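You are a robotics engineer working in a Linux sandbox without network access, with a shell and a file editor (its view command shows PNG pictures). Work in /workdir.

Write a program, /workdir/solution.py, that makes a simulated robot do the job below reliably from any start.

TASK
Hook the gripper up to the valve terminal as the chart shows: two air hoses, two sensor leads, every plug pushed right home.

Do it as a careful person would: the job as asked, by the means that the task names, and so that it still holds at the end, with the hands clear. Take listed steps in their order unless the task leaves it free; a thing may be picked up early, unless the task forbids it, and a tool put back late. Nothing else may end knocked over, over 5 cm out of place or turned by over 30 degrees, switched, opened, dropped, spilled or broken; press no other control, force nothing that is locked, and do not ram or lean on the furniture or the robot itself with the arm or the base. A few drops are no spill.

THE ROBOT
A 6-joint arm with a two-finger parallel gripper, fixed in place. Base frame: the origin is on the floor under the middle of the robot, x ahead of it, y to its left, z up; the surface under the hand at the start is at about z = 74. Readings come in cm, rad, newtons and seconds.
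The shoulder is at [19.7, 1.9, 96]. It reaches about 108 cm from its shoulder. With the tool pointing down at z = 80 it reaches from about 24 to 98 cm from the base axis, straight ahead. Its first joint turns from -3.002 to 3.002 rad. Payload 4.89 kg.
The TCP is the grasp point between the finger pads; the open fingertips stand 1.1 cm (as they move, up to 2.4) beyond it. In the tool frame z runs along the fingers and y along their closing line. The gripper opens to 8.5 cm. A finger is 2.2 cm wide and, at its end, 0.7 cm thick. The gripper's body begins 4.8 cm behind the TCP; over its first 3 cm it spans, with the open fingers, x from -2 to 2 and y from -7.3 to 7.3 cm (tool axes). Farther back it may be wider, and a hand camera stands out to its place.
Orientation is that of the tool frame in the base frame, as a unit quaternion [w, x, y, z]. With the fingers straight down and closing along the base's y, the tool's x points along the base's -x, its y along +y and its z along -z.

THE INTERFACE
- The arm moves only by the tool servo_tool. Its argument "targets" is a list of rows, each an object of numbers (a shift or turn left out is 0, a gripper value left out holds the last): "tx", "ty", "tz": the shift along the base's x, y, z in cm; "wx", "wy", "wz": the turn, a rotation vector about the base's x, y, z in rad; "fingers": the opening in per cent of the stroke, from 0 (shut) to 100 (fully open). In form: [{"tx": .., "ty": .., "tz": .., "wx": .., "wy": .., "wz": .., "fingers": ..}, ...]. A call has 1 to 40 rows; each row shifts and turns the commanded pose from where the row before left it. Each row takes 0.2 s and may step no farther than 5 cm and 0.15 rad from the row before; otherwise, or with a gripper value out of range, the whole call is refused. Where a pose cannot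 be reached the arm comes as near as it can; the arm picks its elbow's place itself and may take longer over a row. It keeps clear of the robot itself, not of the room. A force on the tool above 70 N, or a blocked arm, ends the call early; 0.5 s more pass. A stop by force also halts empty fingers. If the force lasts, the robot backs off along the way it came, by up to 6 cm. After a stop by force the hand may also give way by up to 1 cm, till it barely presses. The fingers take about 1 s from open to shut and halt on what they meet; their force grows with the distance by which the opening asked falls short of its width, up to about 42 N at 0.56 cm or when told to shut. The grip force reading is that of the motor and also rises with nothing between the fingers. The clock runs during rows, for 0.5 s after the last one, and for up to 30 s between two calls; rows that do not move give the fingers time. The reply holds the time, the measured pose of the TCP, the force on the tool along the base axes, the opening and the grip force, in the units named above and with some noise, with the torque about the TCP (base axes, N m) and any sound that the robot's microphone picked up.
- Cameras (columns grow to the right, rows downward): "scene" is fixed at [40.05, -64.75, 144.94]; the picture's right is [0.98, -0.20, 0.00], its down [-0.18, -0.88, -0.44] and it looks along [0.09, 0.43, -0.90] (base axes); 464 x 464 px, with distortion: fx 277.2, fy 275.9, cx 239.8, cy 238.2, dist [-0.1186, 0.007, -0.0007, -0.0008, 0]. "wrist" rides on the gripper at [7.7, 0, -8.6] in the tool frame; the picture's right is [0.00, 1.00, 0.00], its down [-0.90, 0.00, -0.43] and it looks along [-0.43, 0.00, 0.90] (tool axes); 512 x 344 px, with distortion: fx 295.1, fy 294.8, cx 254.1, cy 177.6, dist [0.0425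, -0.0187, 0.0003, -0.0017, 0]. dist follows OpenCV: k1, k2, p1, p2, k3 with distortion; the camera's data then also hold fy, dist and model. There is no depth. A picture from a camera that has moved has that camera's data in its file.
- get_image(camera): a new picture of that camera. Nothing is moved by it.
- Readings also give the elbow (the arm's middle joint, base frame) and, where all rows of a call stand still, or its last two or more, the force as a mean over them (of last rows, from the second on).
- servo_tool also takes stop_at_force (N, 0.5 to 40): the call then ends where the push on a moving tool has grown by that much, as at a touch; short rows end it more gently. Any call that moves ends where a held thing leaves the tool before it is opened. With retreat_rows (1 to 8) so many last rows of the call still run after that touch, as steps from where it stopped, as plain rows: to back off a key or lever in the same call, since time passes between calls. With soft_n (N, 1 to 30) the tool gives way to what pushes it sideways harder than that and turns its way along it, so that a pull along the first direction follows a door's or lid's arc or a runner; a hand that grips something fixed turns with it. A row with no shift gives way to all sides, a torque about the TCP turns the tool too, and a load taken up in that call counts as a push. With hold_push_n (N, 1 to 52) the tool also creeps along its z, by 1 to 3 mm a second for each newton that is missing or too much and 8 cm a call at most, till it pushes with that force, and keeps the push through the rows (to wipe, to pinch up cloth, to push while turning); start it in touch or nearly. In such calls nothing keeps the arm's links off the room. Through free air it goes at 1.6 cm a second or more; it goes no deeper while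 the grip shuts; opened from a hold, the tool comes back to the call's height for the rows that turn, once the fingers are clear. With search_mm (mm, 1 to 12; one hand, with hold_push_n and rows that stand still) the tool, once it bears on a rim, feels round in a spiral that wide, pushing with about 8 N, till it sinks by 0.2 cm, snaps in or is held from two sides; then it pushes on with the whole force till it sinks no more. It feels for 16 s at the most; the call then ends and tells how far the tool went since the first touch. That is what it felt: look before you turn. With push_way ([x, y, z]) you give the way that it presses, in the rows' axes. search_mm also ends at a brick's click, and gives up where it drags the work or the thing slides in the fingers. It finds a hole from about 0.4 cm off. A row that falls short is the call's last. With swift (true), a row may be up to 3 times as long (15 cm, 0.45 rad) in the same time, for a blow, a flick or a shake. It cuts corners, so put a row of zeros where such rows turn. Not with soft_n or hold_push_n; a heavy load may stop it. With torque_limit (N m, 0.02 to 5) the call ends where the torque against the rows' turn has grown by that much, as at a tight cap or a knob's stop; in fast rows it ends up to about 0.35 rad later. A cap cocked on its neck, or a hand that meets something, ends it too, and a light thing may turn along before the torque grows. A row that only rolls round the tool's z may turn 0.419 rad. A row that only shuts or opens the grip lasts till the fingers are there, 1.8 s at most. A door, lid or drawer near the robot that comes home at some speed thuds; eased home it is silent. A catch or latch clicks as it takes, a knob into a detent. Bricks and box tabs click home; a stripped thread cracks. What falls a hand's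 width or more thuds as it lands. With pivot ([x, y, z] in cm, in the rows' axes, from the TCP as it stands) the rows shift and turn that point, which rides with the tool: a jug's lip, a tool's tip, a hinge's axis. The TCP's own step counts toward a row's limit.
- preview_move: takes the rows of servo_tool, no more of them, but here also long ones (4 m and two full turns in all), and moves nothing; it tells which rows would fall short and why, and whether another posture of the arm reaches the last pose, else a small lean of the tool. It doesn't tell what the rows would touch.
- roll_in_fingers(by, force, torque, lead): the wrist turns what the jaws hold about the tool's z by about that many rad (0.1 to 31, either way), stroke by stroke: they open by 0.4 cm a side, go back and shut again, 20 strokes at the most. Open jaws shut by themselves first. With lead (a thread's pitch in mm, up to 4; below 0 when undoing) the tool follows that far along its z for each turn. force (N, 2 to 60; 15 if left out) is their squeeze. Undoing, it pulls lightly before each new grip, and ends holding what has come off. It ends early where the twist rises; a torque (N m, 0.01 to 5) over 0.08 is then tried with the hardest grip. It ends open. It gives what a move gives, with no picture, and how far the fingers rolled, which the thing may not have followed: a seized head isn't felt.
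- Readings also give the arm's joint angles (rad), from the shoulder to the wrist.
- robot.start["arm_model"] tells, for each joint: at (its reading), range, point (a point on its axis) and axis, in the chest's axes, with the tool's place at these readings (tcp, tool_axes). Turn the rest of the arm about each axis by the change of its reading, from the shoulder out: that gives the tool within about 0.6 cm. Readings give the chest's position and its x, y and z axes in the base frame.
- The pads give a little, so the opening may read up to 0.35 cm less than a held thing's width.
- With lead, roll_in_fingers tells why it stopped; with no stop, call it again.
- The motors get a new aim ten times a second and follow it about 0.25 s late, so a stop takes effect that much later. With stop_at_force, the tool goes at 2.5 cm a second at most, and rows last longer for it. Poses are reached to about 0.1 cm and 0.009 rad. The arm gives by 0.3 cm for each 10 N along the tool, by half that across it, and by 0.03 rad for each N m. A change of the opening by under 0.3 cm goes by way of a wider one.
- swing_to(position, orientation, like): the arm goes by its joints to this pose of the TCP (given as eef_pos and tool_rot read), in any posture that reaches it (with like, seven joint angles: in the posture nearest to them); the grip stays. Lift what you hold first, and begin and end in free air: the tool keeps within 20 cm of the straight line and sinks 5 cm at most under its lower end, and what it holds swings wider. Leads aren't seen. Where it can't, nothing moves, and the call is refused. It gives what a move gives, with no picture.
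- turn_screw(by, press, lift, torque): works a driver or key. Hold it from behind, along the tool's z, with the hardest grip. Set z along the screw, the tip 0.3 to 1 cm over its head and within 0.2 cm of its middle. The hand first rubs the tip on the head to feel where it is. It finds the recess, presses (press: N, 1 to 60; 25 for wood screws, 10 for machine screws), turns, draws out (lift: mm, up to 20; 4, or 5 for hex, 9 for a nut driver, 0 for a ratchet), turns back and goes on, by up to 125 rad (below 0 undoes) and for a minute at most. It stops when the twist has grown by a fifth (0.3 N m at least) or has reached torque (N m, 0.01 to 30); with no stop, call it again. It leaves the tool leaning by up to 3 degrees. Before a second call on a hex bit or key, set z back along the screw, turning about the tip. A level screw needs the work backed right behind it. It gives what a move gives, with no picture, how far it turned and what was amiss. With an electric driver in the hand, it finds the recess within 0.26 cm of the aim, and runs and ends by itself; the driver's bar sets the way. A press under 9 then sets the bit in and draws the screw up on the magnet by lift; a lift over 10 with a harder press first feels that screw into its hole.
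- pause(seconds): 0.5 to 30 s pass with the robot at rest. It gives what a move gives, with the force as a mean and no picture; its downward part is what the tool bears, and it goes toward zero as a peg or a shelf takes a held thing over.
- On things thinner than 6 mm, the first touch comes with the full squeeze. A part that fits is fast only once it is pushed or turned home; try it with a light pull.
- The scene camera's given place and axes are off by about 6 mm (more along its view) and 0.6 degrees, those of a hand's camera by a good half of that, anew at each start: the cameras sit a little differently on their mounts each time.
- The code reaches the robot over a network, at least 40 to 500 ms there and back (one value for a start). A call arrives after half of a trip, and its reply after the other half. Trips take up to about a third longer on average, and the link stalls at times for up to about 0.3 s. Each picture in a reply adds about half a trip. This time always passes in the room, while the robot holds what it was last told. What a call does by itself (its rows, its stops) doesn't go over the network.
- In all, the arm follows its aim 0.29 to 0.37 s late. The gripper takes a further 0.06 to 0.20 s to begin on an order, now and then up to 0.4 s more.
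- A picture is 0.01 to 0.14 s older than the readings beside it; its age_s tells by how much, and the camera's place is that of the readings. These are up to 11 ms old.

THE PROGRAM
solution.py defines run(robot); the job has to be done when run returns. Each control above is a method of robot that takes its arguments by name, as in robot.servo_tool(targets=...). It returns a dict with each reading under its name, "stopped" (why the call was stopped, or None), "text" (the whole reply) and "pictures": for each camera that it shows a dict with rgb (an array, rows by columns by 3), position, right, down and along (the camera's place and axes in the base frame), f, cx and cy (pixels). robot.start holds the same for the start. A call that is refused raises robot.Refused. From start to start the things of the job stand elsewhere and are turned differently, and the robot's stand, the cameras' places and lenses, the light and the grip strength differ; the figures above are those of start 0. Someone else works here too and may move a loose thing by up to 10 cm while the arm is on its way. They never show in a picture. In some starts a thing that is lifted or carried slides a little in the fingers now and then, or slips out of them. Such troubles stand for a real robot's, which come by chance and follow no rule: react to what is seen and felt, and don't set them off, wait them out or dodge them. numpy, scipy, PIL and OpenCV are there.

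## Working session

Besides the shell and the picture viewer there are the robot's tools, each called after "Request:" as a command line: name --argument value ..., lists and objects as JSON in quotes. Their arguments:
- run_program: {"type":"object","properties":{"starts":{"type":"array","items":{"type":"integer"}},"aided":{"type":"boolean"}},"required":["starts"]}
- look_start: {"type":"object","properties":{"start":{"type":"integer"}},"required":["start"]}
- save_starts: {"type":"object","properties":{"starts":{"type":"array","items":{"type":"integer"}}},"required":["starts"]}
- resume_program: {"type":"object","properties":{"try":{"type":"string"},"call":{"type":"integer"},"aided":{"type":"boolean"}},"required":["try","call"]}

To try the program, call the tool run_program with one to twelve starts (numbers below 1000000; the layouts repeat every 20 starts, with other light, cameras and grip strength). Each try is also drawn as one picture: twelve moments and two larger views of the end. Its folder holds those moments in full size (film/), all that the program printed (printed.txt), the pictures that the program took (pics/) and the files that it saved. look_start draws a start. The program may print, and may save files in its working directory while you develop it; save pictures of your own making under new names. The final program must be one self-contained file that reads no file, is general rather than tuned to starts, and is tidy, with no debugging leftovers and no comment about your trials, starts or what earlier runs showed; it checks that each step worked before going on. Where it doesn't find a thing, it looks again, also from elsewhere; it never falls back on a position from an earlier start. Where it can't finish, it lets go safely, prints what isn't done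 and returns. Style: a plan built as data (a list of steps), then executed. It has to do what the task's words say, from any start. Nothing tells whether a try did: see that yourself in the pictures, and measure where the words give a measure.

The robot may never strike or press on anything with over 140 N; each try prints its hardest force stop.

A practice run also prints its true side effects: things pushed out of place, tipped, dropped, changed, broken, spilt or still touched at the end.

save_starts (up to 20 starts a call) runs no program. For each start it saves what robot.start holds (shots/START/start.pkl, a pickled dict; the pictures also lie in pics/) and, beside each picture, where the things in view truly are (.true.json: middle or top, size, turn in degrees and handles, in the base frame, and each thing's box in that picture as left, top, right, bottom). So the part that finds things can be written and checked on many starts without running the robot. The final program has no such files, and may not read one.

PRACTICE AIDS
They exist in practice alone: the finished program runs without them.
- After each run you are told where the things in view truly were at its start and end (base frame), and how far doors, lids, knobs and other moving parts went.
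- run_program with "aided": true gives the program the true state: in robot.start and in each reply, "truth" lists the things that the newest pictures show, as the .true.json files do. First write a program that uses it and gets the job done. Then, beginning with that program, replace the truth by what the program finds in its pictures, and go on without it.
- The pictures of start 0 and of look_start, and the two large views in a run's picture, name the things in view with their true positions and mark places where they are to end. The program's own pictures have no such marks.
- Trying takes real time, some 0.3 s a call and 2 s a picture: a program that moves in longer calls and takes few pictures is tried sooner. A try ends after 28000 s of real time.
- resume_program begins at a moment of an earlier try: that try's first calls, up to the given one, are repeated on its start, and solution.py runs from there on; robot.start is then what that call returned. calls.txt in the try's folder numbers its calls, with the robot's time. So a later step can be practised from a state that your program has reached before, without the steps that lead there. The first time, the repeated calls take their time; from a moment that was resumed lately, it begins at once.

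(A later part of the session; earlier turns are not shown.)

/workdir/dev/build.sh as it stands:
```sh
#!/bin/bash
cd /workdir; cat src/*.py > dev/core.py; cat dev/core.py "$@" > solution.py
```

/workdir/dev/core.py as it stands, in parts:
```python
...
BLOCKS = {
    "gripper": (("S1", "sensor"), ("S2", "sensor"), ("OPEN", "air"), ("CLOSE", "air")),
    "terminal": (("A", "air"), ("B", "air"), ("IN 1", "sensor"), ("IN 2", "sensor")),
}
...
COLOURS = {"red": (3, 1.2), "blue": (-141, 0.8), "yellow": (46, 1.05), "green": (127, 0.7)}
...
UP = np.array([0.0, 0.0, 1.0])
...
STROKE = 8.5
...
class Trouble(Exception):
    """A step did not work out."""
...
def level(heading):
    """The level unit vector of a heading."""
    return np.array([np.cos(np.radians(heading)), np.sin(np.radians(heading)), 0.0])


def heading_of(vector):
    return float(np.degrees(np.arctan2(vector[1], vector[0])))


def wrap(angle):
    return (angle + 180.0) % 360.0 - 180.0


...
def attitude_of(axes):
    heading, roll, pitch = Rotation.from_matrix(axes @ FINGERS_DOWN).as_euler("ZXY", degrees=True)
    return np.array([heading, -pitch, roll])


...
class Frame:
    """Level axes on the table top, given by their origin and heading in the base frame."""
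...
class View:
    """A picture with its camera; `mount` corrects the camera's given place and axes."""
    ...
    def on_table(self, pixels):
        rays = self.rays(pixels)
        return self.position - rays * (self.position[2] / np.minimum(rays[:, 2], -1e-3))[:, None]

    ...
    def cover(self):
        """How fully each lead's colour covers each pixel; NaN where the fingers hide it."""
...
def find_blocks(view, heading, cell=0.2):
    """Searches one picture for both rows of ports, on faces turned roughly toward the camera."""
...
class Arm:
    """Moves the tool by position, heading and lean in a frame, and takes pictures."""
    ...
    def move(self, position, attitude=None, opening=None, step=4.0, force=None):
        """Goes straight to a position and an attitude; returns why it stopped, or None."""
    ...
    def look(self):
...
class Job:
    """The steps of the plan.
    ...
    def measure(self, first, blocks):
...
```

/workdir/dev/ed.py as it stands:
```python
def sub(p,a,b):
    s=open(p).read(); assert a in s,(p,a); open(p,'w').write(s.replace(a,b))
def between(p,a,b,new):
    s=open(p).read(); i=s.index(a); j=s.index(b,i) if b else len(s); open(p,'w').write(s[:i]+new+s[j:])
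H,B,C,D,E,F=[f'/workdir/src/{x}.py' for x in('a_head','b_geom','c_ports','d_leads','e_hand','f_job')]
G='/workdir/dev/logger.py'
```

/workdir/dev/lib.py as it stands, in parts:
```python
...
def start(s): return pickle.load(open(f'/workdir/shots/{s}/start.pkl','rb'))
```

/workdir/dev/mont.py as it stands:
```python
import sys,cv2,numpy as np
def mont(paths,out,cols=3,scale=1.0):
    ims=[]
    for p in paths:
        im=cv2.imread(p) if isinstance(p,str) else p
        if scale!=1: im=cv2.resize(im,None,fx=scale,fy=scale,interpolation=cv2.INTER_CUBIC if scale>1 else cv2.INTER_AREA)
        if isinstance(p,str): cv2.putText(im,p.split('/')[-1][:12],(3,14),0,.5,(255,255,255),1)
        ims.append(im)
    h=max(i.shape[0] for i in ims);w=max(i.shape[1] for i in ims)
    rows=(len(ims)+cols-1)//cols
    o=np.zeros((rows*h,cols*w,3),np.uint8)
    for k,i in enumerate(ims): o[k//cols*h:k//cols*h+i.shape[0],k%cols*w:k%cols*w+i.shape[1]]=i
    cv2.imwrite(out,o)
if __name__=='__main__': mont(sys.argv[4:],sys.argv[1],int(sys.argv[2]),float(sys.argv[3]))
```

```bash
cd /workdir/dev; cat > e1.py <<'E'
from ed import *
between(C,'def bench_bearing','def port_pattern','''def bench_bearing(views):
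    """The heading from the base toward the leads' colours in some pictures, or None."""
    bearings = []
    for layer in range(len(COLOURS)):
        places = np.vstack([view.on_table(np.argwhere(view.cover[..., layer] > 0.5)[:, ::-1]) for view in views])
        places = places[(places[:, 0] > 0) & (np.linalg.norm(places, axis=1) < 105)]
        if len(places) >= 10:
            bearings.append(heading_of(np.median(places, axis=0)))
    return (min(bearings) + max(bearings)) / 2 if len(bearings) > 1 else None


''')
between(F,'    def survey(self):','    def measure(','''    def outlooks(self):
        """Wrist pictures with their headings, turning to both sides at one place after another.

        The places lie toward the colours in the scene picture, where the hand began, and toward the
        colours in all pictures so far.
        """
        arm = self.arm
        views, first = [View(self.robot.start["pictures"]["scene"], arm.frame)], heading_of(arm.position)
        for guided in (True, False, True):
            bearing = bench_bearing(views) if guided else first
            for turn in (0, -35, 35, -70, 70) if bearing is not None else ():
                arm.move(45 * level(bearing) + 34 * UP, (bearing + turn, 25), STROKE)
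                views.append(arm.look())
                yield views[-1], bearing + turn

    def survey(self):
        """Finds the ports and sets up the bench frame."""
        for view, heading in self.outlooks():
            blocks = find_blocks(view, heading)
            if len(blocks) == len(BLOCKS) and abs(wrap(blocks["gripper"].heading - blocks["terminal"].heading)) < 20:
                try:
                    return self.measure(view, blocks)
                except Trouble as trouble:
                    print(f"looking again: {trouble}")
        raise Trouble("the ports were not found")

''')
E
python3 e1.py; cat > surv.py <<'E'


# ---- dev: survey only, without the scene picture
_bb = bench_bearing
def bench_bearing(views):
    return _bb(views[1:]) if len(views) > 1 else None
def run(robot):
    job = Job(robot); n = [0]; look = job.arm.look; h0 = heading_of(job.arm.position)
    def counting(): n[0] += 1; return look()
    job.arm.look = counting
    try: job.survey(); print('hand %.0f' % h0, 'pics', n[0] - 5, np.round(job.arm.frame.origin, 2), round(heading_of(job.arm.frame.axes[:, 0]), 2))
    except Trouble as t: print('hand %.0f' % h0, n, t)
E
cd ..; dev/build.sh dev/surv.py
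```

```text
(no output)
```

Request:
run_program --starts '[146,3,9,11,1,17,19,6]'

```text
start 146: the program ran to its end; ended at 32 s after 18 calls; force stops 0; side effects: none; picture: runs/031_start146/film.png
truly, at the start (base frame, cm): yellow sensor lead middle [76.3, -22.0, 74.3]; yellow plug middle [88.4, -28.9, 74.6], turned -130.0 degrees; yellow plug middle [85.4, -32.6, 74.6], turned -130.0 degrees; blue air hose middle [61.8, -25.6, 74.3]; blue plug middle [73.7, -27.3, 74.7], turned -109.0 degrees; blue plug middle [72.1, -31.8, 74.7], turned -109.0 degrees; red air hose middle [43.4, -59.9, 74.6]; green sensor lead middle [44.3, -66.7, 74.3]
truly, at the end (base frame, cm): yellow sensor lead middle [76.3, -22.0, 74.3]; yellow plug middle [88.4, -28.9, 74.6], turned -130.0 degrees; yellow plug middle [85.4, -32.6, 74.6], turned -130.0 degrees; blue air hose middle [61.8, -25.6, 74.3]; blue plug middle [72.1, -31.8, 74.7], turned -109.0 degrees; red air hose middle [43.4, -59.9, 74.6]; red plug middle [53.9, -65.5, 74.7], turned -131.0 degrees; red plug middle [50.7, -69.6, 74.7], turned -132.0 degrees; hook-up chart middle [87.6, -63.0, 92.8], turned -126.0 degrees
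hand 6 pics 4 [ 66.73 -45.64  74.  ] -44.97

start 3: the program ran to its end; ended at 32 s after 18 calls; force stops 0; side effects: none; picture: runs/031_start3/film.png
truly, at the start (base frame, cm): yellow sensor lead middle [68.2, -1.9, 74.3]; yellow plug middle [77.7, -12.1, 74.6], turned -147.0 degrees; yellow plug middle [73.7, -14.8, 74.7], turned -147.0 degrees; blue air hose middle [69.0, -10.7, 74.4]; blue plug middle [73.6, -21.8, 74.7], turned -167.0 degrees; blue plug middle [68.9, -22.8, 74.7], turned -171.0 degrees; red air hose middle [25.2, -39.0, 74.4]; red plug middle [32.9, -48.1, 74.7], turned -151.0 degrees; red plug middle [28.7, -50.4, 74.7], turned -152.0 degrees; green sensor lead middle [25.7, -48.6, 74.3]; green plug middle [37.4, -56.3, 74.6], turned -133.0 degrees; green plug middle [34.1, -59.8, 74.6], turned -133.0 degrees
truly, at the end (base frame, cm): yellow sensor lead middle [68.2, -1.9, 74.3]; yellow plug middle [77.7, -12.1, 74.6], turned -147.0 degrees; yellow plug middle [73.7, -14.8, 74.7], turned -147.0 degrees; blue air hose middle [69.0, -10.7, 74.4]; blue plug middle [73.6, -21.8, 74.7], turned -167.0 degrees; blue plug middle [68.9, -22.8, 74.7], turned -171.0 degrees; red air hose middle [25.2, -39.0, 74.4]; red plug middle [32.9, -48.1, 74.7], turned -151.0 degrees; red plug middle [28.7, -50.4, 74.7], turned -152.0 degrees; green sensor lead middle [25.7, -48.6, 74.3]; green plug middle [37.4, -56.3, 74.6], turned -133.0 degrees; green plug middle [34.1, -59.8, 74.6], turned -133.0 degrees; hook-up chart middle [77.6, -53.3, 92.8], turned -145.0 degrees
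hand 5 pics 4 [ 52.68 -38.44  74.  ] -45.03

start 9: the program ran to its end; ended at 31 s after 18 calls; force stops 0; side effects: none; picture: runs/031_start9/film.png
truly, at the start (base frame, cm): yellow sensor lead middle [67.0, -7.6, 74.3]; yellow plug middle [74.2, -19.6, 74.6], turned -159.0 degrees; yellow plug middle [69.7, -21.3, 74.6], turned -159.0 degrees; blue air hose middle [46.4, -9.9, 74.3]; blue plug middle [57.7, -13.8, 74.7], turned -121.0 degrees; blue plug middle [55.3, -18.0, 74.7], turned -120.0 degrees; red air hose middle [28.1, -32.0, 74.3]; red plug middle [34.5, -42.1, 74.7], turned -159.0 degrees; red plug middle [30.0, -43.8, 74.7], turned -159.0 degrees; green sensor lead middle [21.2, -46.1, 74.3]; green plug middle [32.1, -54.8, 74.6], turned -170.0 degrees; green plug middle [27.3, -55.7, 74.6], turned -170.0 degrees
truly, at the end (base frame, cm): yellow sensor lead middle [67.0, -7.6, 74.3]; yellow plug middle [74.2, -19.6, 74.6], turned -159.0 degrees; yellow plug middle [69.7, -21.3, 74.6], turned -159.0 degrees; blue air hose middle [46.4, -9.9, 74.3]; blue plug middle [57.7, -13.8, 74.7], turned -121.0 degrees; blue plug middle [55.3, -18.0, 74.7], turned -120.0 degrees; red air hose middle [28.1, -32.0, 74.3]; red plug middle [34.5, -42.1, 74.7], turned -159.0 degrees; red plug middle [30.0, -43.8, 74.7], turned -159.0 degrees; green sensor lead middle [21.2, -46.1, 74.3]; green plug middle [32.1, -54.8, 74.6], turned -170.0 degrees; green plug middle [27.3, -55.7, 74.6], turned -170.0 degrees; hook-up chart middle [72.8, -46.4, 92.8], turned -123.0 degrees
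hand 7 pics 4 [ 49.18 -34.98  74.  ] -44.99

start 11: the program ran to its end; ended at 26 s after 20 calls; force stops 0; side effects: none; picture: runs/031_start11/film.png
truly, at the start (base frame, cm): yellow sensor lead middle [80.6, -21.0, 74.3]; yellow plug middle [93.0, -27.6, 74.6], turned -128.0 degrees; yellow plug middle [90.0, -31.4, 74.6], turned -128.0 degrees; blue air hose middle [57.9, -23.8, 74.3]; blue plug middle [63.5, -34.5, 74.7], turned -163.0 degrees; blue plug middle [58.9, -35.8, 74.7], turned -163.0 degrees; red air hose middle [30.0, -49.5, 74.3]; red plug middle [39.6, -56.6, 74.7], turned -138.0 degrees; red plug middle [36.1, -59.8, 74.7], turned -138.0 degrees; green sensor lead middle [29.2, -74.6, 74.3]; green plug middle [42.5, -79.0, 74.6], turned -118.0 degrees; green plug middle [40.2, -83.2, 74.6], turned -118.0 degrees
truly, at the end (base frame, cm): yellow sensor lead middle [80.6, -21.0, 74.3]; yellow plug middle [93.0, -27.6, 74.6], turned -128.0 degrees; yellow plug middle [90.0, -31.4, 74.6], turned -128.0 degrees; blue air hose middle [57.9, -23.8, 74.3]; blue plug middle [63.5, -34.5, 74.7], turned -163.0 degrees; blue plug middle [58.9, -35.8, 74.7], turned -163.0 degrees; red air hose middle [30.0, -49.5, 74.3]; red plug middle [39.6, -56.6, 74.7], turned -138.0 degrees; red plug middle [36.1, -59.8, 74.7], turned -138.0 degrees; green sensor lead middle [29.2, -74.6, 74.3]; green plug middle [42.5, -79.0, 74.6], turned -118.0 degrees; green plug middle [40.2, -83.2, 74.6], turned -118.0 degrees
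hand -83 [10] the ports were not found

start 1: the program ran to its end; ended at 48 s after 26 calls; force stops 0; side effects: none; picture: runs/031_start1/film.png
truly, at the start (base frame, cm): yellow sensor lead middle [88.6, -0.6, 74.3]; yellow plug middle [94.9, -13.1, 74.6], turned -163.0 degrees; yellow plug middle [90.3, -14.5, 74.6], turned -163.0 degrees; blue air hose middle [71.6, -5.0, 74.3]; blue plug middle [79.4, -14.2, 74.7], turned -151.0 degrees; blue plug middle [75.2, -16.5, 74.7], turned -151.0 degrees; red air hose middle [39.6, -51.0, 74.3]; red plug middle [49.2, -56.7, 74.7], turned -119.0 degrees; red plug middle [46.9, -60.9, 74.7], turned -119.0 degrees; green sensor lead middle [20.4, -43.0, 74.3]; green plug middle [33.4, -48.3, 74.6], turned -122.0 degrees; green plug middle [30.8, -52.4, 74.6], turned -122.0 degrees; t-nut middle [2.1, -64.3, 75.4], turned -49.0 degrees; knurled screw middle [8.8, -73.2, 76.5], turned -135.0 degrees; knurled screw middle [5.3, -76.7, 76.5], turned -135.0 degrees
truly, at the end (base frame, cm): yellow sensor lead middle [88.6, -0.6, 74.3]; yellow plug middle [94.9, -13.1, 74.6], turned -163.0 degrees; yellow plug middle [90.3, -14.5, 74.6], turned -163.0 degrees; blue air hose middle [71.6, -5.0, 74.3]; blue plug middle [79.4, -14.2, 74.7], turned -151.0 degrees; blue plug middle [75.2, -16.5, 74.7], turned -151.0 degrees; red air hose middle [39.6, -51.0, 74.3]; red plug middle [49.2, -56.7, 74.7], turned -119.0 degrees; red plug middle [46.9, -60.9, 74.7], turned -119.0 degrees; green sensor lead middle [20.4, -43.0, 74.3]; green plug middle [33.4, -48.3, 74.6], turned -122.0 degrees; green plug middle [30.8, -52.4, 74.6], turned -122.0 degrees; hook-up chart middle [86.9, -42.9, 92.8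], turned -144.0 degrees
hand -72 pics 8 [ 59.68 -31.44  74.  ] -44.95

start 17: the program ran to its end; ended at 46 s after 22 calls; force stops 0; side effects: none; picture: runs/031_start17/film.png
truly, at the start (base frame, cm): yellow sensor lead middle [90.5, -8.2, 74.3]; yellow plug middle [95.8, -21.1, 74.6], turned -168.0 degrees; yellow plug middle [91.2, -22.2, 74.6], turned -168.0 degrees; blue air hose middle [70.0, -18.0, 74.3]; blue plug middle [76.7, -27.9, 74.7], turned -157.0 degrees; blue plug middle [72.2, -29.8, 74.7], turned -157.0 degrees; red air hose middle [44.9, -47.3, 74.3]; red plug middle [51.4, -57.4, 74.7], turned -158.0 degrees; red plug middle [47.0, -59.1, 74.7], turned -158.0 degrees; green sensor lead middle [40.8, -73.3, 74.3]; green plug middle [54.8, -73.5, 74.6], turned -101.0 degrees; green plug middle [53.8, -78.3, 74.6], turned -101.0 degrees; t-nut middle [12.7, -75.0, 75.4], turned -49.0 degrees
truly, at the end (base frame, cm): yellow sensor lead middle [90.5, -8.2, 74.3]; yellow plug middle [95.8, -21.1, 74.6], turned -168.0 degrees; yellow plug middle [91.2, -22.2, 74.6], turned -168.0 degrees; blue plug middle [76.7, -27.9, 74.7], turned -157.0 degrees; blue plug middle [72.2, -29.8, 74.7], turned -157.0 degrees; red air hose middle [44.9, -47.3, 74.3]; red plug middle [51.4, -57.4, 74.7], turned -158.0 degrees; red plug middle [47.0, -59.1, 74.7], turned -158.0 degrees; green sensor lead middle [40.8, -73.3, 74.3]; green plug middle [54.8, -73.5, 74.6], turned -101.0 degrees; green plug middle [53.8, -78.3, 74.6], turned -101.0 degrees; hook-up chart middle [97.3, -57.5, 92.8], turned -129.0 degrees
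hand -74 pics 6 [ 70.27 -42.07  74.  ] -45.04

start 19: the program ran to its end; ended at 31 s after 18 calls; force stops 0; side effects: none; picture: runs/031_start19/film.png
truly, at the start (base frame, cm): yellow sensor lead middle [67.7, -10.8, 74.3]; yellow plug middle [79.7, -17.9, 74.6], turned -131.0 degrees; yellow plug middle [76.6, -21.6, 74.6], turned -131.0 degrees; blue air hose middle [52.6, -15.0, 74.3]; blue plug middle [60.6, -24.0, 74.7], turned -150.0 degrees; blue plug middle [56.4, -26.4, 74.7], turned -150.0 degrees; red air hose middle [28.6, -29.4, 74.3]; red plug middle [34.1, -40.0, 74.7], turned -164.0 degrees; red plug middle [29.5, -41.3, 74.7], turned -164.0 degrees; green sensor lead middle [10.0, -57.3, 74.3]; green plug middle [23.9, -58.8, 74.6], turned -106.0 degrees; green plug middle [22.6, -63.4, 74.6], turned -106.0 degrees
truly, at the end (base frame, cm): yellow sensor lead middle [67.7, -10.8, 74.3]; yellow plug middle [79.7, -17.9, 74.6], turned -131.0 degrees; yellow plug middle [76.6, -21.6, 74.6], turned -131.0 degrees; blue air hose middle [52.6, -15.0, 74.3]; blue plug middle [60.6, -24.0, 74.7], turned -150.0 degrees; blue plug middle [56.4, -26.4, 74.7], turned -150.0 degrees; red air hose middle [28.6, -29.4, 74.3]; red plug middle [34.1, -40.0, 74.7], turned -164.0 degrees; red plug middle [29.5, -41.3, 74.7], turned -164.0 degrees; green sensor lead middle [10.0, -57.3, 74.3]; green plug middle [23.9, -58.8, 74.6], turned -106.0 degrees; green plug middle [22.6, -63.4, 74.6], turned -106.0 degrees; hook-up chart middle [73.8, -51.3, 92.8], turned -132.0 degrees
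hand 6 pics 4 [ 52.64 -38.55  74.  ] -44.97

start 6: the program ran to its end; ended at 29 s after 16 calls; force stops 0; side effects: none; picture: runs/031_start6/film.png
truly, at the start (base frame, cm): yellow sensor lead middle [76.3, -21.9, 74.3]; yellow plug middle [88.4, -28.9, 74.6], turned -130.0 degrees; blue air hose middle [61.8, -25.6, 74.3]; blue plug middle [73.7, -27.2, 74.7], turned -109.0 degrees; blue plug middle [72.1, -31.8, 74.7], turned -109.0 degrees; red air hose middle [43.4, -59.9, 74.6]; red plug middle [53.9, -65.5, 74.7], turned -131.0 degrees; red plug middle [50.7, -69.6, 74.7], turned -132.0 degrees; green sensor lead middle [44.3, -66.7, 74.3]; green plug middle [48.8, -80.0, 74.6], turned -171.0 degrees; green plug middle [44.1, -80.7, 74.6], turned -171.0 degrees
truly, at the end (base frame, cm): yellow sensor lead middle [76.3, -21.9, 74.3]; yellow plug middle [88.4, -28.9, 74.6], turned -130.0 degrees; yellow plug middle [85.4, -32.6, 74.6], turned -130.0 degrees; blue air hose middle [61.8, -25.6, 74.3]; blue plug middle [73.7, -27.2, 74.7], turned -109.0 degrees; blue plug middle [72.1, -31.8, 74.7], turned -109.0 degrees; red air hose middle [43.4, -59.9, 74.6]; red plug middle [53.9, -65.5, 74.7], turned -131.0 degrees; red plug middle [50.7, -69.6, 74.7], turned -132.0 degrees; green sensor lead middle [44.3, -66.7, 74.3]; green plug middle [48.8, -80.0, 74.6], turned -171.0 degrees; green plug middle [44.1, -80.7, 74.6], turned -171.0 degrees; hook-up chart middle [87.6, -63.0, 92.8], turned -126.0 degrees
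hand -67 pics 3 [ 66.78 -45.67  74.  ] -44.99
```

```bash
cd /workdir/dev; cat > t11.py <<'E'
from lg import *
import json
d='/workdir/runs/031_start11/pics/'
def pic(n):
    j=json.load(open(n[:-4]+'.json')); j['rgb']=cv2.imread(n)[...,::-1].copy(); return j
ns=sorted(glob.glob(d+'*wrist.png'))[1:]
vs=[View(pic(n),Frame()) for n in ns]
for layer,c in enumerate(COLOURS):
    places=np.vstack([v.on_table(np.argwhere(v.cover[...,layer]>.5)[:,::-1]) for v in vs[:5]]); places=places[(places[:,0]>0)&(np.linalg.norm(places,axis=1)<105)]
    print(c,len(places),len(places) and np.round(np.median(places,0)))
print(bench_bearing(vs[:5]))
for v in vs: print(round(heading_of(v.axes[2])),{k:(np.round(b.middle).tolist(),round(b.heading)) for k,b in find_blocks(v,heading_of(v.axes[2])).items()})
mont([cv2.imread(n) for n in ns[2:]],'/workdir/v/a.png',4,.6)
E
python3 t11.py
```

```text
red 3995 [ 32. -51.   0.]
blue 1697 [ 61. -34.   0.]
yellow 38 [ 61. -37.   0.]
green 485 [ 42. -80.   0.]
-45.67630058801973
-40 {}
-40 {}
-40 {}
-40 {}
-40 {}
-40 {}
-40 {}
-40 {}
-40 {}
-40 {}
```

View /workdir/v/a.png

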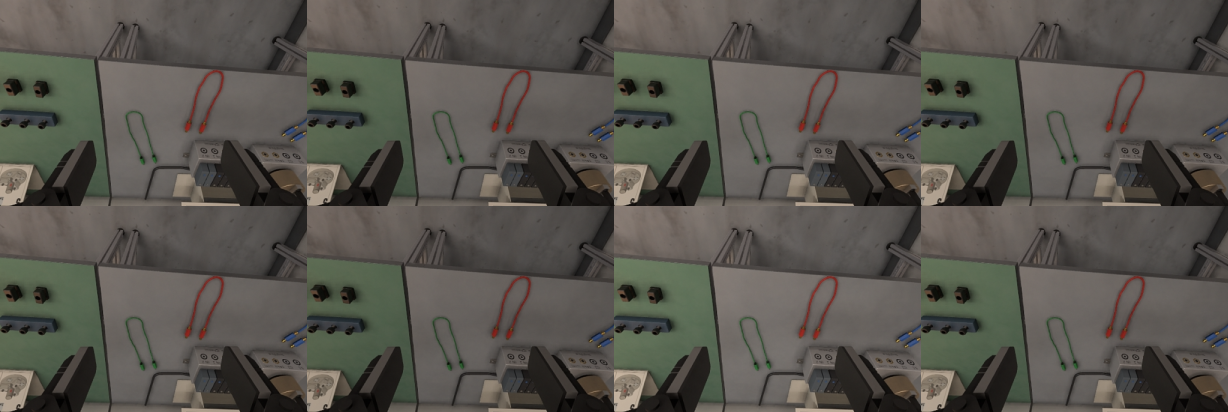

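```bash
cd /workdir; cat >> dev/surv.py <<'E'
_servo = Arm.servo
def servo(self, rows, **o):
    st = _servo(self, rows, **o)
    if st and not hasattr(self, 'said'): self.said = 1; print(st, self.reading['eef_pos'], np.round(attitude_of(self.axes)), [l for l in self.reading['text'].split('\n') if 'joint' in l or 'elbow' in l], self.robot.start['text'].split('joint angles')[1][:60])
    return st
Arm.servo = servo
E
dev/build.sh dev/surv.py; python3 - <<'E'
import pickle
st=pickle.load(open('/workdir/shots/11/start.pkl','rb'))
print(st.keys()); print(st['arm_model'])
for s in range(20):
    st=pickle.load(open(f'/workdir/shots/{s}/start.pkl','rb')); print(s, st['eef_pos'], st['tool_rot'], st.get('joint angles'))
E
```

```text
dict_keys(['stopped', 'text', 't', 'eef_pos', 'tool_rot', 'force', 'wrist_torque', 'grip_width', 'grip_force', 'joint angles', 'elbow', 'chest position', 'chest axes', 'pictures', 'arm_model'])
{'at': [-1.82893, 0.03176, 0.0, 1.627, 1.65894, 1.5708, -1.82893], 'range': [[-2.96706, 2.96706], [-1.65806, 1.95477], [0.0, 0.0], [0.03491, 2.86234], [-1.15192, 4.76475], [-2.96706, 2.96706], [-3.05433, 3.05433]], 'point': [[6.0, 0.0, 0.0], [19.34, -3.52, 0.0], [19.34, -3.52, 0.0], [6.33, -1.49, 42.48], [-3.64, -39.24, 39.03], [8.64, -42.48, 39.03], [6.09, -52.15, 29.03]], 'axis': [[0.0, 0.0, 1.0], [0.9669, -0.2553, 0.0], [0.0, 0.0, 0.0], [0.9669, -0.2553, 0.0], [-0.9669, 0.2553, 0.0], [0.2553, 0.9669, 0.0], [0.0, 0.0, -1.0]], 'slides': [False, False, False, False, False, False, False], 'tcp': [6.09, -52.15, 14.82], 'tool_axes': [[-1.0, 0.0, 0.0], [0.0, 1.0, 0.0], [0.0, 0.0, -1.0]]}
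0 [26.01, -47.17, 109.68] [0.0, 0.0, 1.0, 0.0] [-1.435, 0.012, 0.0, 1.677, 1.689, 1.571, -1.435]
1 [16.29, -51.25, 110.67] [0.0, 0.0, 1.0, 0.0] [-1.632, 0.035, 0.0, 1.628, 1.663, 1.571, -1.632]
2 [52.36, -20.04, 112.9] [0.0, 0.0, 1.0, 0.0] [-0.677, -0.012, 0.0, 1.618, 1.606, 1.571, -0.677]
3 [55.87, 4.53, 106.27] [0.0, 0.0, 1.0, 0.0] [-0.18, -0.003, 0.0, 1.78, 1.777, 1.571, -0.18]
4 [41.3, -49.29, 103.68] [0.0, 0.0, 1.0, 0.0] [-1.173, 0.262, 0.0, 1.545, 1.806, 1.571, -1.173]
5 [42.78, -37.52, 111.84] [0.0, 0.0, 1.0, 0.0] [-1.052, 0.04, 0.0, 1.592, 1.632, 1.571, -1.052]
6 [18.25, -43.14, 104.02] [0.0, 0.0, 1.0, 0.0] [-1.597, -0.12, 0.0, 1.948, 1.827, 1.571, -1.597]
7 [39.95, -37.3, 104.01] [0.0, 0.0, 1.0, 0.0] [-1.101, 0.017, 0.0, 1.819, 1.836, 1.571, -1.101]
8 [54.06, -23.6, 107.61] [0.0, 0.0, 1.0, -0.001] [-0.709, 0.075, 0.0, 1.665, 1.74, 1.571, -0.709]
9 [62.67, 7.84, 112.9] [0.0, 0.0, 1.0, 0.0] [-0.099, 0.152, 0.0, 1.443, 1.593, 1.571, -0.099]
10 [41.16, -31.1, 113.88] [0.0, 0.0, 1.0, 0.0] [-1.014, -0.099, 0.0, 1.676, 1.576, 1.571, -1.014]
11 [6.1, -52.17, 110.82] [0.0, 0.0, 1.0, 0.0] [-1.829, 0.031, 0.0, 1.627, 1.658, 1.571, -1.829]
12 [33.61, -38.2, 107.62] [0.0, 0.0, 1.0, 0.0] [-1.232, -0.082, 0.0, 1.82, 1.738, 1.571, -1.232]
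13 [53.94, -32.64, 103.49] [0.0, 0.0, 1.0, 0.0] [-0.831, 0.202, 0.0, 1.625, 1.827, 1.571, -0.831]
14 [41.59, -36.5, 108.65] [0.0, 0.0, 1.0, 0.0] [-1.065, 0.009, 0.0, 1.707, 1.716, 1.571, -1.065]
15 [52.21, -25.19, 103.9] [0.0, 0.0, 1.0, 0.0] [-0.756, 0.072, 0.0, 1.765, 1.836, 1.571, -0.756]
16 [20.59, -54.69, 111.91] [0.0, 0.0, 1.0, 0.0] [-1.548, 0.138, 0.0, 1.484, 1.621, 1.571, -1.548]
17 [16.05, -54.19, 112.83] [0.0, 0.0, 1.0, 0.0] [-1.634, 0.101, 0.0, 1.503, 1.602, 1.571, -1.632]
18 [13.74, -41.85, 109.48] [0.0, 0.0, 1.0, 0.0] [-1.709, -0.204, 0.0, 1.876, 1.672, 1.571, -1.709]
19 [60.57, 6.55, 107.31] [0.0, 0.0, 1.0, 0.0] [-0.126, 0.11, 0.0, 1.632, 1.744, 1.571, -0.126]
```

Request:
run_program --starts '[11]'

```text
start 11: the program ran to its end; ended at 25 s after 20 calls; force stops 0; side effects: none; picture: runs/032_start11/film.png
truly, at the start (base frame, cm): yellow sensor lead middle [80.6, -21.0, 74.3]; yellow plug middle [93.0, -27.6, 74.6], turned -128.0 degrees; yellow plug middle [90.0, -31.4, 74.6], turned -128.0 degrees; blue air hose middle [57.9, -23.8, 74.3]; blue plug middle [63.5, -34.5, 74.7], turned -163.0 degrees; blue plug middle [58.9, -35.8, 74.7], turned -163.0 degrees; red air hose middle [30.0, -49.5, 74.3]; red plug middle [39.6, -56.6, 74.7], turned -138.0 degrees; red plug middle [36.1, -59.8, 74.7], turned -138.0 degrees; green sensor lead middle [29.2, -74.6, 74.3]; green plug middle [42.5, -79.0, 74.6], turned -118.0 degrees; green plug middle [40.2, -83.2, 74.6], turned -118.0 degrees
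truly, at the end (base frame, cm): yellow sensor lead middle [80.6, -21.0, 74.3]; yellow plug middle [93.0, -27.6, 74.6], turned -128.0 degrees; yellow plug middle [90.0, -31.4, 74.6], turned -128.0 degrees; blue air hose middle [57.9, -23.8, 74.3]; blue plug middle [63.5, -34.5, 74.7], turned -163.0 degrees; blue plug middle [58.9, -35.8, 74.7], turned -163.0 degrees; red air hose middle [30.0, -49.5, 74.3]; red plug middle [39.6, -56.6, 74.7], turned -138.0 degrees; red plug middle [36.1, -59.8, 74.7], turned -138.0 degrees; green sensor lead middle [29.2, -74.6, 74.3]; green plug middle [42.5, -79.0, 74.6], turned -118.0 degrees; green plug middle [40.2, -83.2, 74.6], turned -118.0 degrees
hand -83 [10] the ports were not found
```

```bash
cd /workdir; cat runs/032_start11/calls.txt | head -8; python3 - <<'E'
s=open('dev/surv.py').read()
s=s[:s.index('_servo = Arm.servo')]+'''_servo = Arm.servo
def servo(self, rows, **o):
    st = _servo(self, rows, **o); self.n = getattr(self, 'n', 0) + 1
    if self.n < 4: print(len(rows), np.round(attitude_of(self.axes)), self.reading['text'][:520] if self.n != 3 else self.reading['text'][:200])
    return st
Arm.servo = servo
'''
open('dev/surv.py','w').write(s)
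E
dev/build.sh dev/surv.py
```

```text
1 2.1 s servo_tool
2 2.2 s get_image
3 4.8 s servo_tool
4 4.8 s get_image
5 7.6 s servo_tool
6 7.6 s get_image
7 10.1 s servo_tool
8 10.2 s get_image
```

Request:
run_program --starts '[11]'

```text
start 11: the program ran to its end; ended at 24 s after 20 calls; force stops 0; side effects: none; picture: runs/033_start11/film.png
truly, at the start (base frame, cm): yellow sensor lead middle [80.6, -21.0, 74.3]; yellow plug middle [93.0, -27.6, 74.6], turned -128.0 degrees; yellow plug middle [90.0, -31.4, 74.6], turned -128.0 degrees; blue air hose middle [57.9, -23.8, 74.3]; blue plug middle [63.5, -34.5, 74.7], turned -163.0 degrees; blue plug middle [58.9, -35.8, 74.7], turned -163.0 degrees; red air hose middle [30.0, -49.5, 74.3]; red plug middle [39.6, -56.6, 74.7], turned -138.0 degrees; red plug middle [36.1, -59.8, 74.7], turned -138.0 degrees; green sensor lead middle [29.2, -74.6, 74.3]; green plug middle [42.5, -79.0, 74.6], turned -118.0 degrees; green plug middle [40.2, -83.2, 74.6], turned -118.0 degrees
truly, at the end (base frame, cm): yellow sensor lead middle [80.6, -21.0, 74.3]; yellow plug middle [93.0, -27.6, 74.6], turned -128.0 degrees; yellow plug middle [90.0, -31.4, 74.6], turned -128.0 degrees; blue air hose middle [57.9, -23.8, 74.3]; blue plug middle [63.5, -34.5, 74.7], turned -163.0 degrees; blue plug middle [58.9, -35.8, 74.7], turned -163.0 degrees; red air hose middle [30.0, -49.5, 74.3]; red plug middle [39.6, -56.6, 74.7], turned -138.0 degrees; red plug middle [36.1, -59.8, 74.7], turned -138.0 degrees; green sensor lead middle [29.2, -74.6, 74.3]; green plug middle [42.5, -79.0, 74.6], turned -118.0 degrees; green plug middle [40.2, -83.2, 74.6], turned -118.0 degrees
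14 [-40.  12.   0.] t: 2.1
eef_pos: [5.62, -48.64, 109.44]
tool_rot: [0.097, 0.338, 0.936, -0.034]
force: [0.1, 0.3, 0.1]
wrist_torque: [-0.04, 0.0, -0.02]
grip_width: 8.5
grip_force: 0.1
joint angles: [-1.96, -0.12, 0.0, 1.836, 1.777, 1.374, -1.262]
elbow: [8.52, 4.2, 138.32]
out of reach, approached as far as the arm can: row 7 (row 7: the arm would meet the robot's body; short by 0.5 cm and 0.087 rad)
joints allow a turn about the tool's z of: [4.189, -1.745]
chest position: [0.0, 0.01, 96.0]
chest axes: [[1.0, 0.0, 0.0], [0.0, 1.0
13 [-40.  12.   0.] t: 4.9
eef_pos: [5.63, -48.63, 109.45]
tool_rot: [0.097, 0.342, 0.934, -0.035]
force: [0.7, -0.1, -0.1]
wrist_torque: [0.02, -0.01, 0.0]
grip_width: 8.5
grip_force: 0.1
joint angles: [-1.96, -0.12, 0.0, 1.836, 1.778, 1.375, -1.253]
elbow: [8.61, 4.51, 138.49]
out of reach, approached as far as the arm can: row 1 (row 1: the arm would meet the robot's body; short by 0.3 cm and 0.105 rad)
joints allow a turn about the tool's z of: [4.189, -1.745]
chest position: [0.0, 0.01, 96.0]
chest axes: [[1.0, 0.0, 0.0], [0.0, 1
4 [-40.  12.   0.] t: 7.2
eef_pos: [5.63, -48.63, 109.45]
tool_rot: [0.097, 0.342, 0.934, -0.035]
force: [-0.1, 0.6, -0.1]
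wrist_torque: [0.01, 0.0, -0.02]
grip_width: 8.5
grip_force: 0.1
joint angles: [-1.96, -0.12, 0.
hand -83 [10] the ports were not found
```

```bash
cd /workdir/dev; cat > t13.py <<'E'
from lg import *
n=0
for d in sorted(glob.glob('/workdir/runs/0[23][0-9]_start*/log.pkl')):
    try: L=pickle.load(open(d,'rb'))
    except Exception as e: continue
    for e in L['ev']:
        if e['k']=='scan':
            for i,lean in zip(e['views'],(-2,-20,-2)):
                p=L['ev'][i]; a=attitude_of(p['axes']); n+=1
                if abs(p['pos'][2]-26)>.4 or np.abs(a-[0,lean,0]).max()>1.5: print(d.split('/')[3],i,np.round(p['pos']),np.round(a),np.round(L['origin']))
print(n)
E
python3 t13.py | tail -20
```

```text
030_start140 288 [ 2. 32. 26.] [  0. -20.  -0.] [ 49. -42.  74.]
030_start140 311 [-20.  35.  26.] [-0. -2. -0.] [ 49. -42.  74.]
030_start140 315 [ -6. -19.  26.] [-0. -2.  0.] [ 49. -42.  74.]
030_start140 328 [  2. -33.  26.] [  0. -20.   0.] [ 49. -42.  74.]
030_start145 31 [-0. 25. 26.] [ -0. -15.   0.] [ 67. -39.  74.]
030_start145 51 [-1. 29. 26.] [ -0. -13.   0.] [ 67. -39.  74.]
030_start145 64 [-5. 31. 26.] [  0. -17.  -0.] [ 67. -39.  74.]
030_start148 7 [  1. -26.  26.] [ -0. -18.  -0.] [ 63. -49.  74.]
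030_start148 61 [-0. 22. 26.] [  0. -17.   0.] [ 63. -49.  74.]
030_start148 87 [-1. 29. 26.] [ -0. -13.  -0.] [ 63. -49.  74.]
030_start148 113 [  1. -29.  26.] [ -0. -18.  -0.] [ 63. -49.  74.]
030_start148 122 [  1. -28.  26.] [  0. -18.   0.] [ 63. -49.  74.]
030_start148 127 [  1. -27.  26.] [ -0. -18.  -0.] [ 63. -49.  74.]
030_start157 31 [-2. 23. 26.] [ -0. -11.  -0.] [ 70. -42.  74.]
030_start157 73 [-3. 27. 26.] [-0. -9. -0.] [ 70. -42.  74.]
030_start157 74 [-4. 31. 26.] [-0. -6.  0.] [ 70. -42.  74.]
030_start157 78 [-7. 30. 26.] [  0. -14.   0.] [ 70. -42.  74.]
030_start157 86 [-4. 27. 26.] [  0. -12.   0.] [ 70. -42.  74.]
030_start157 115 [  1. -37.  26.] [  0. -18.   0.] [ 70. -42.  74.]
2376
```

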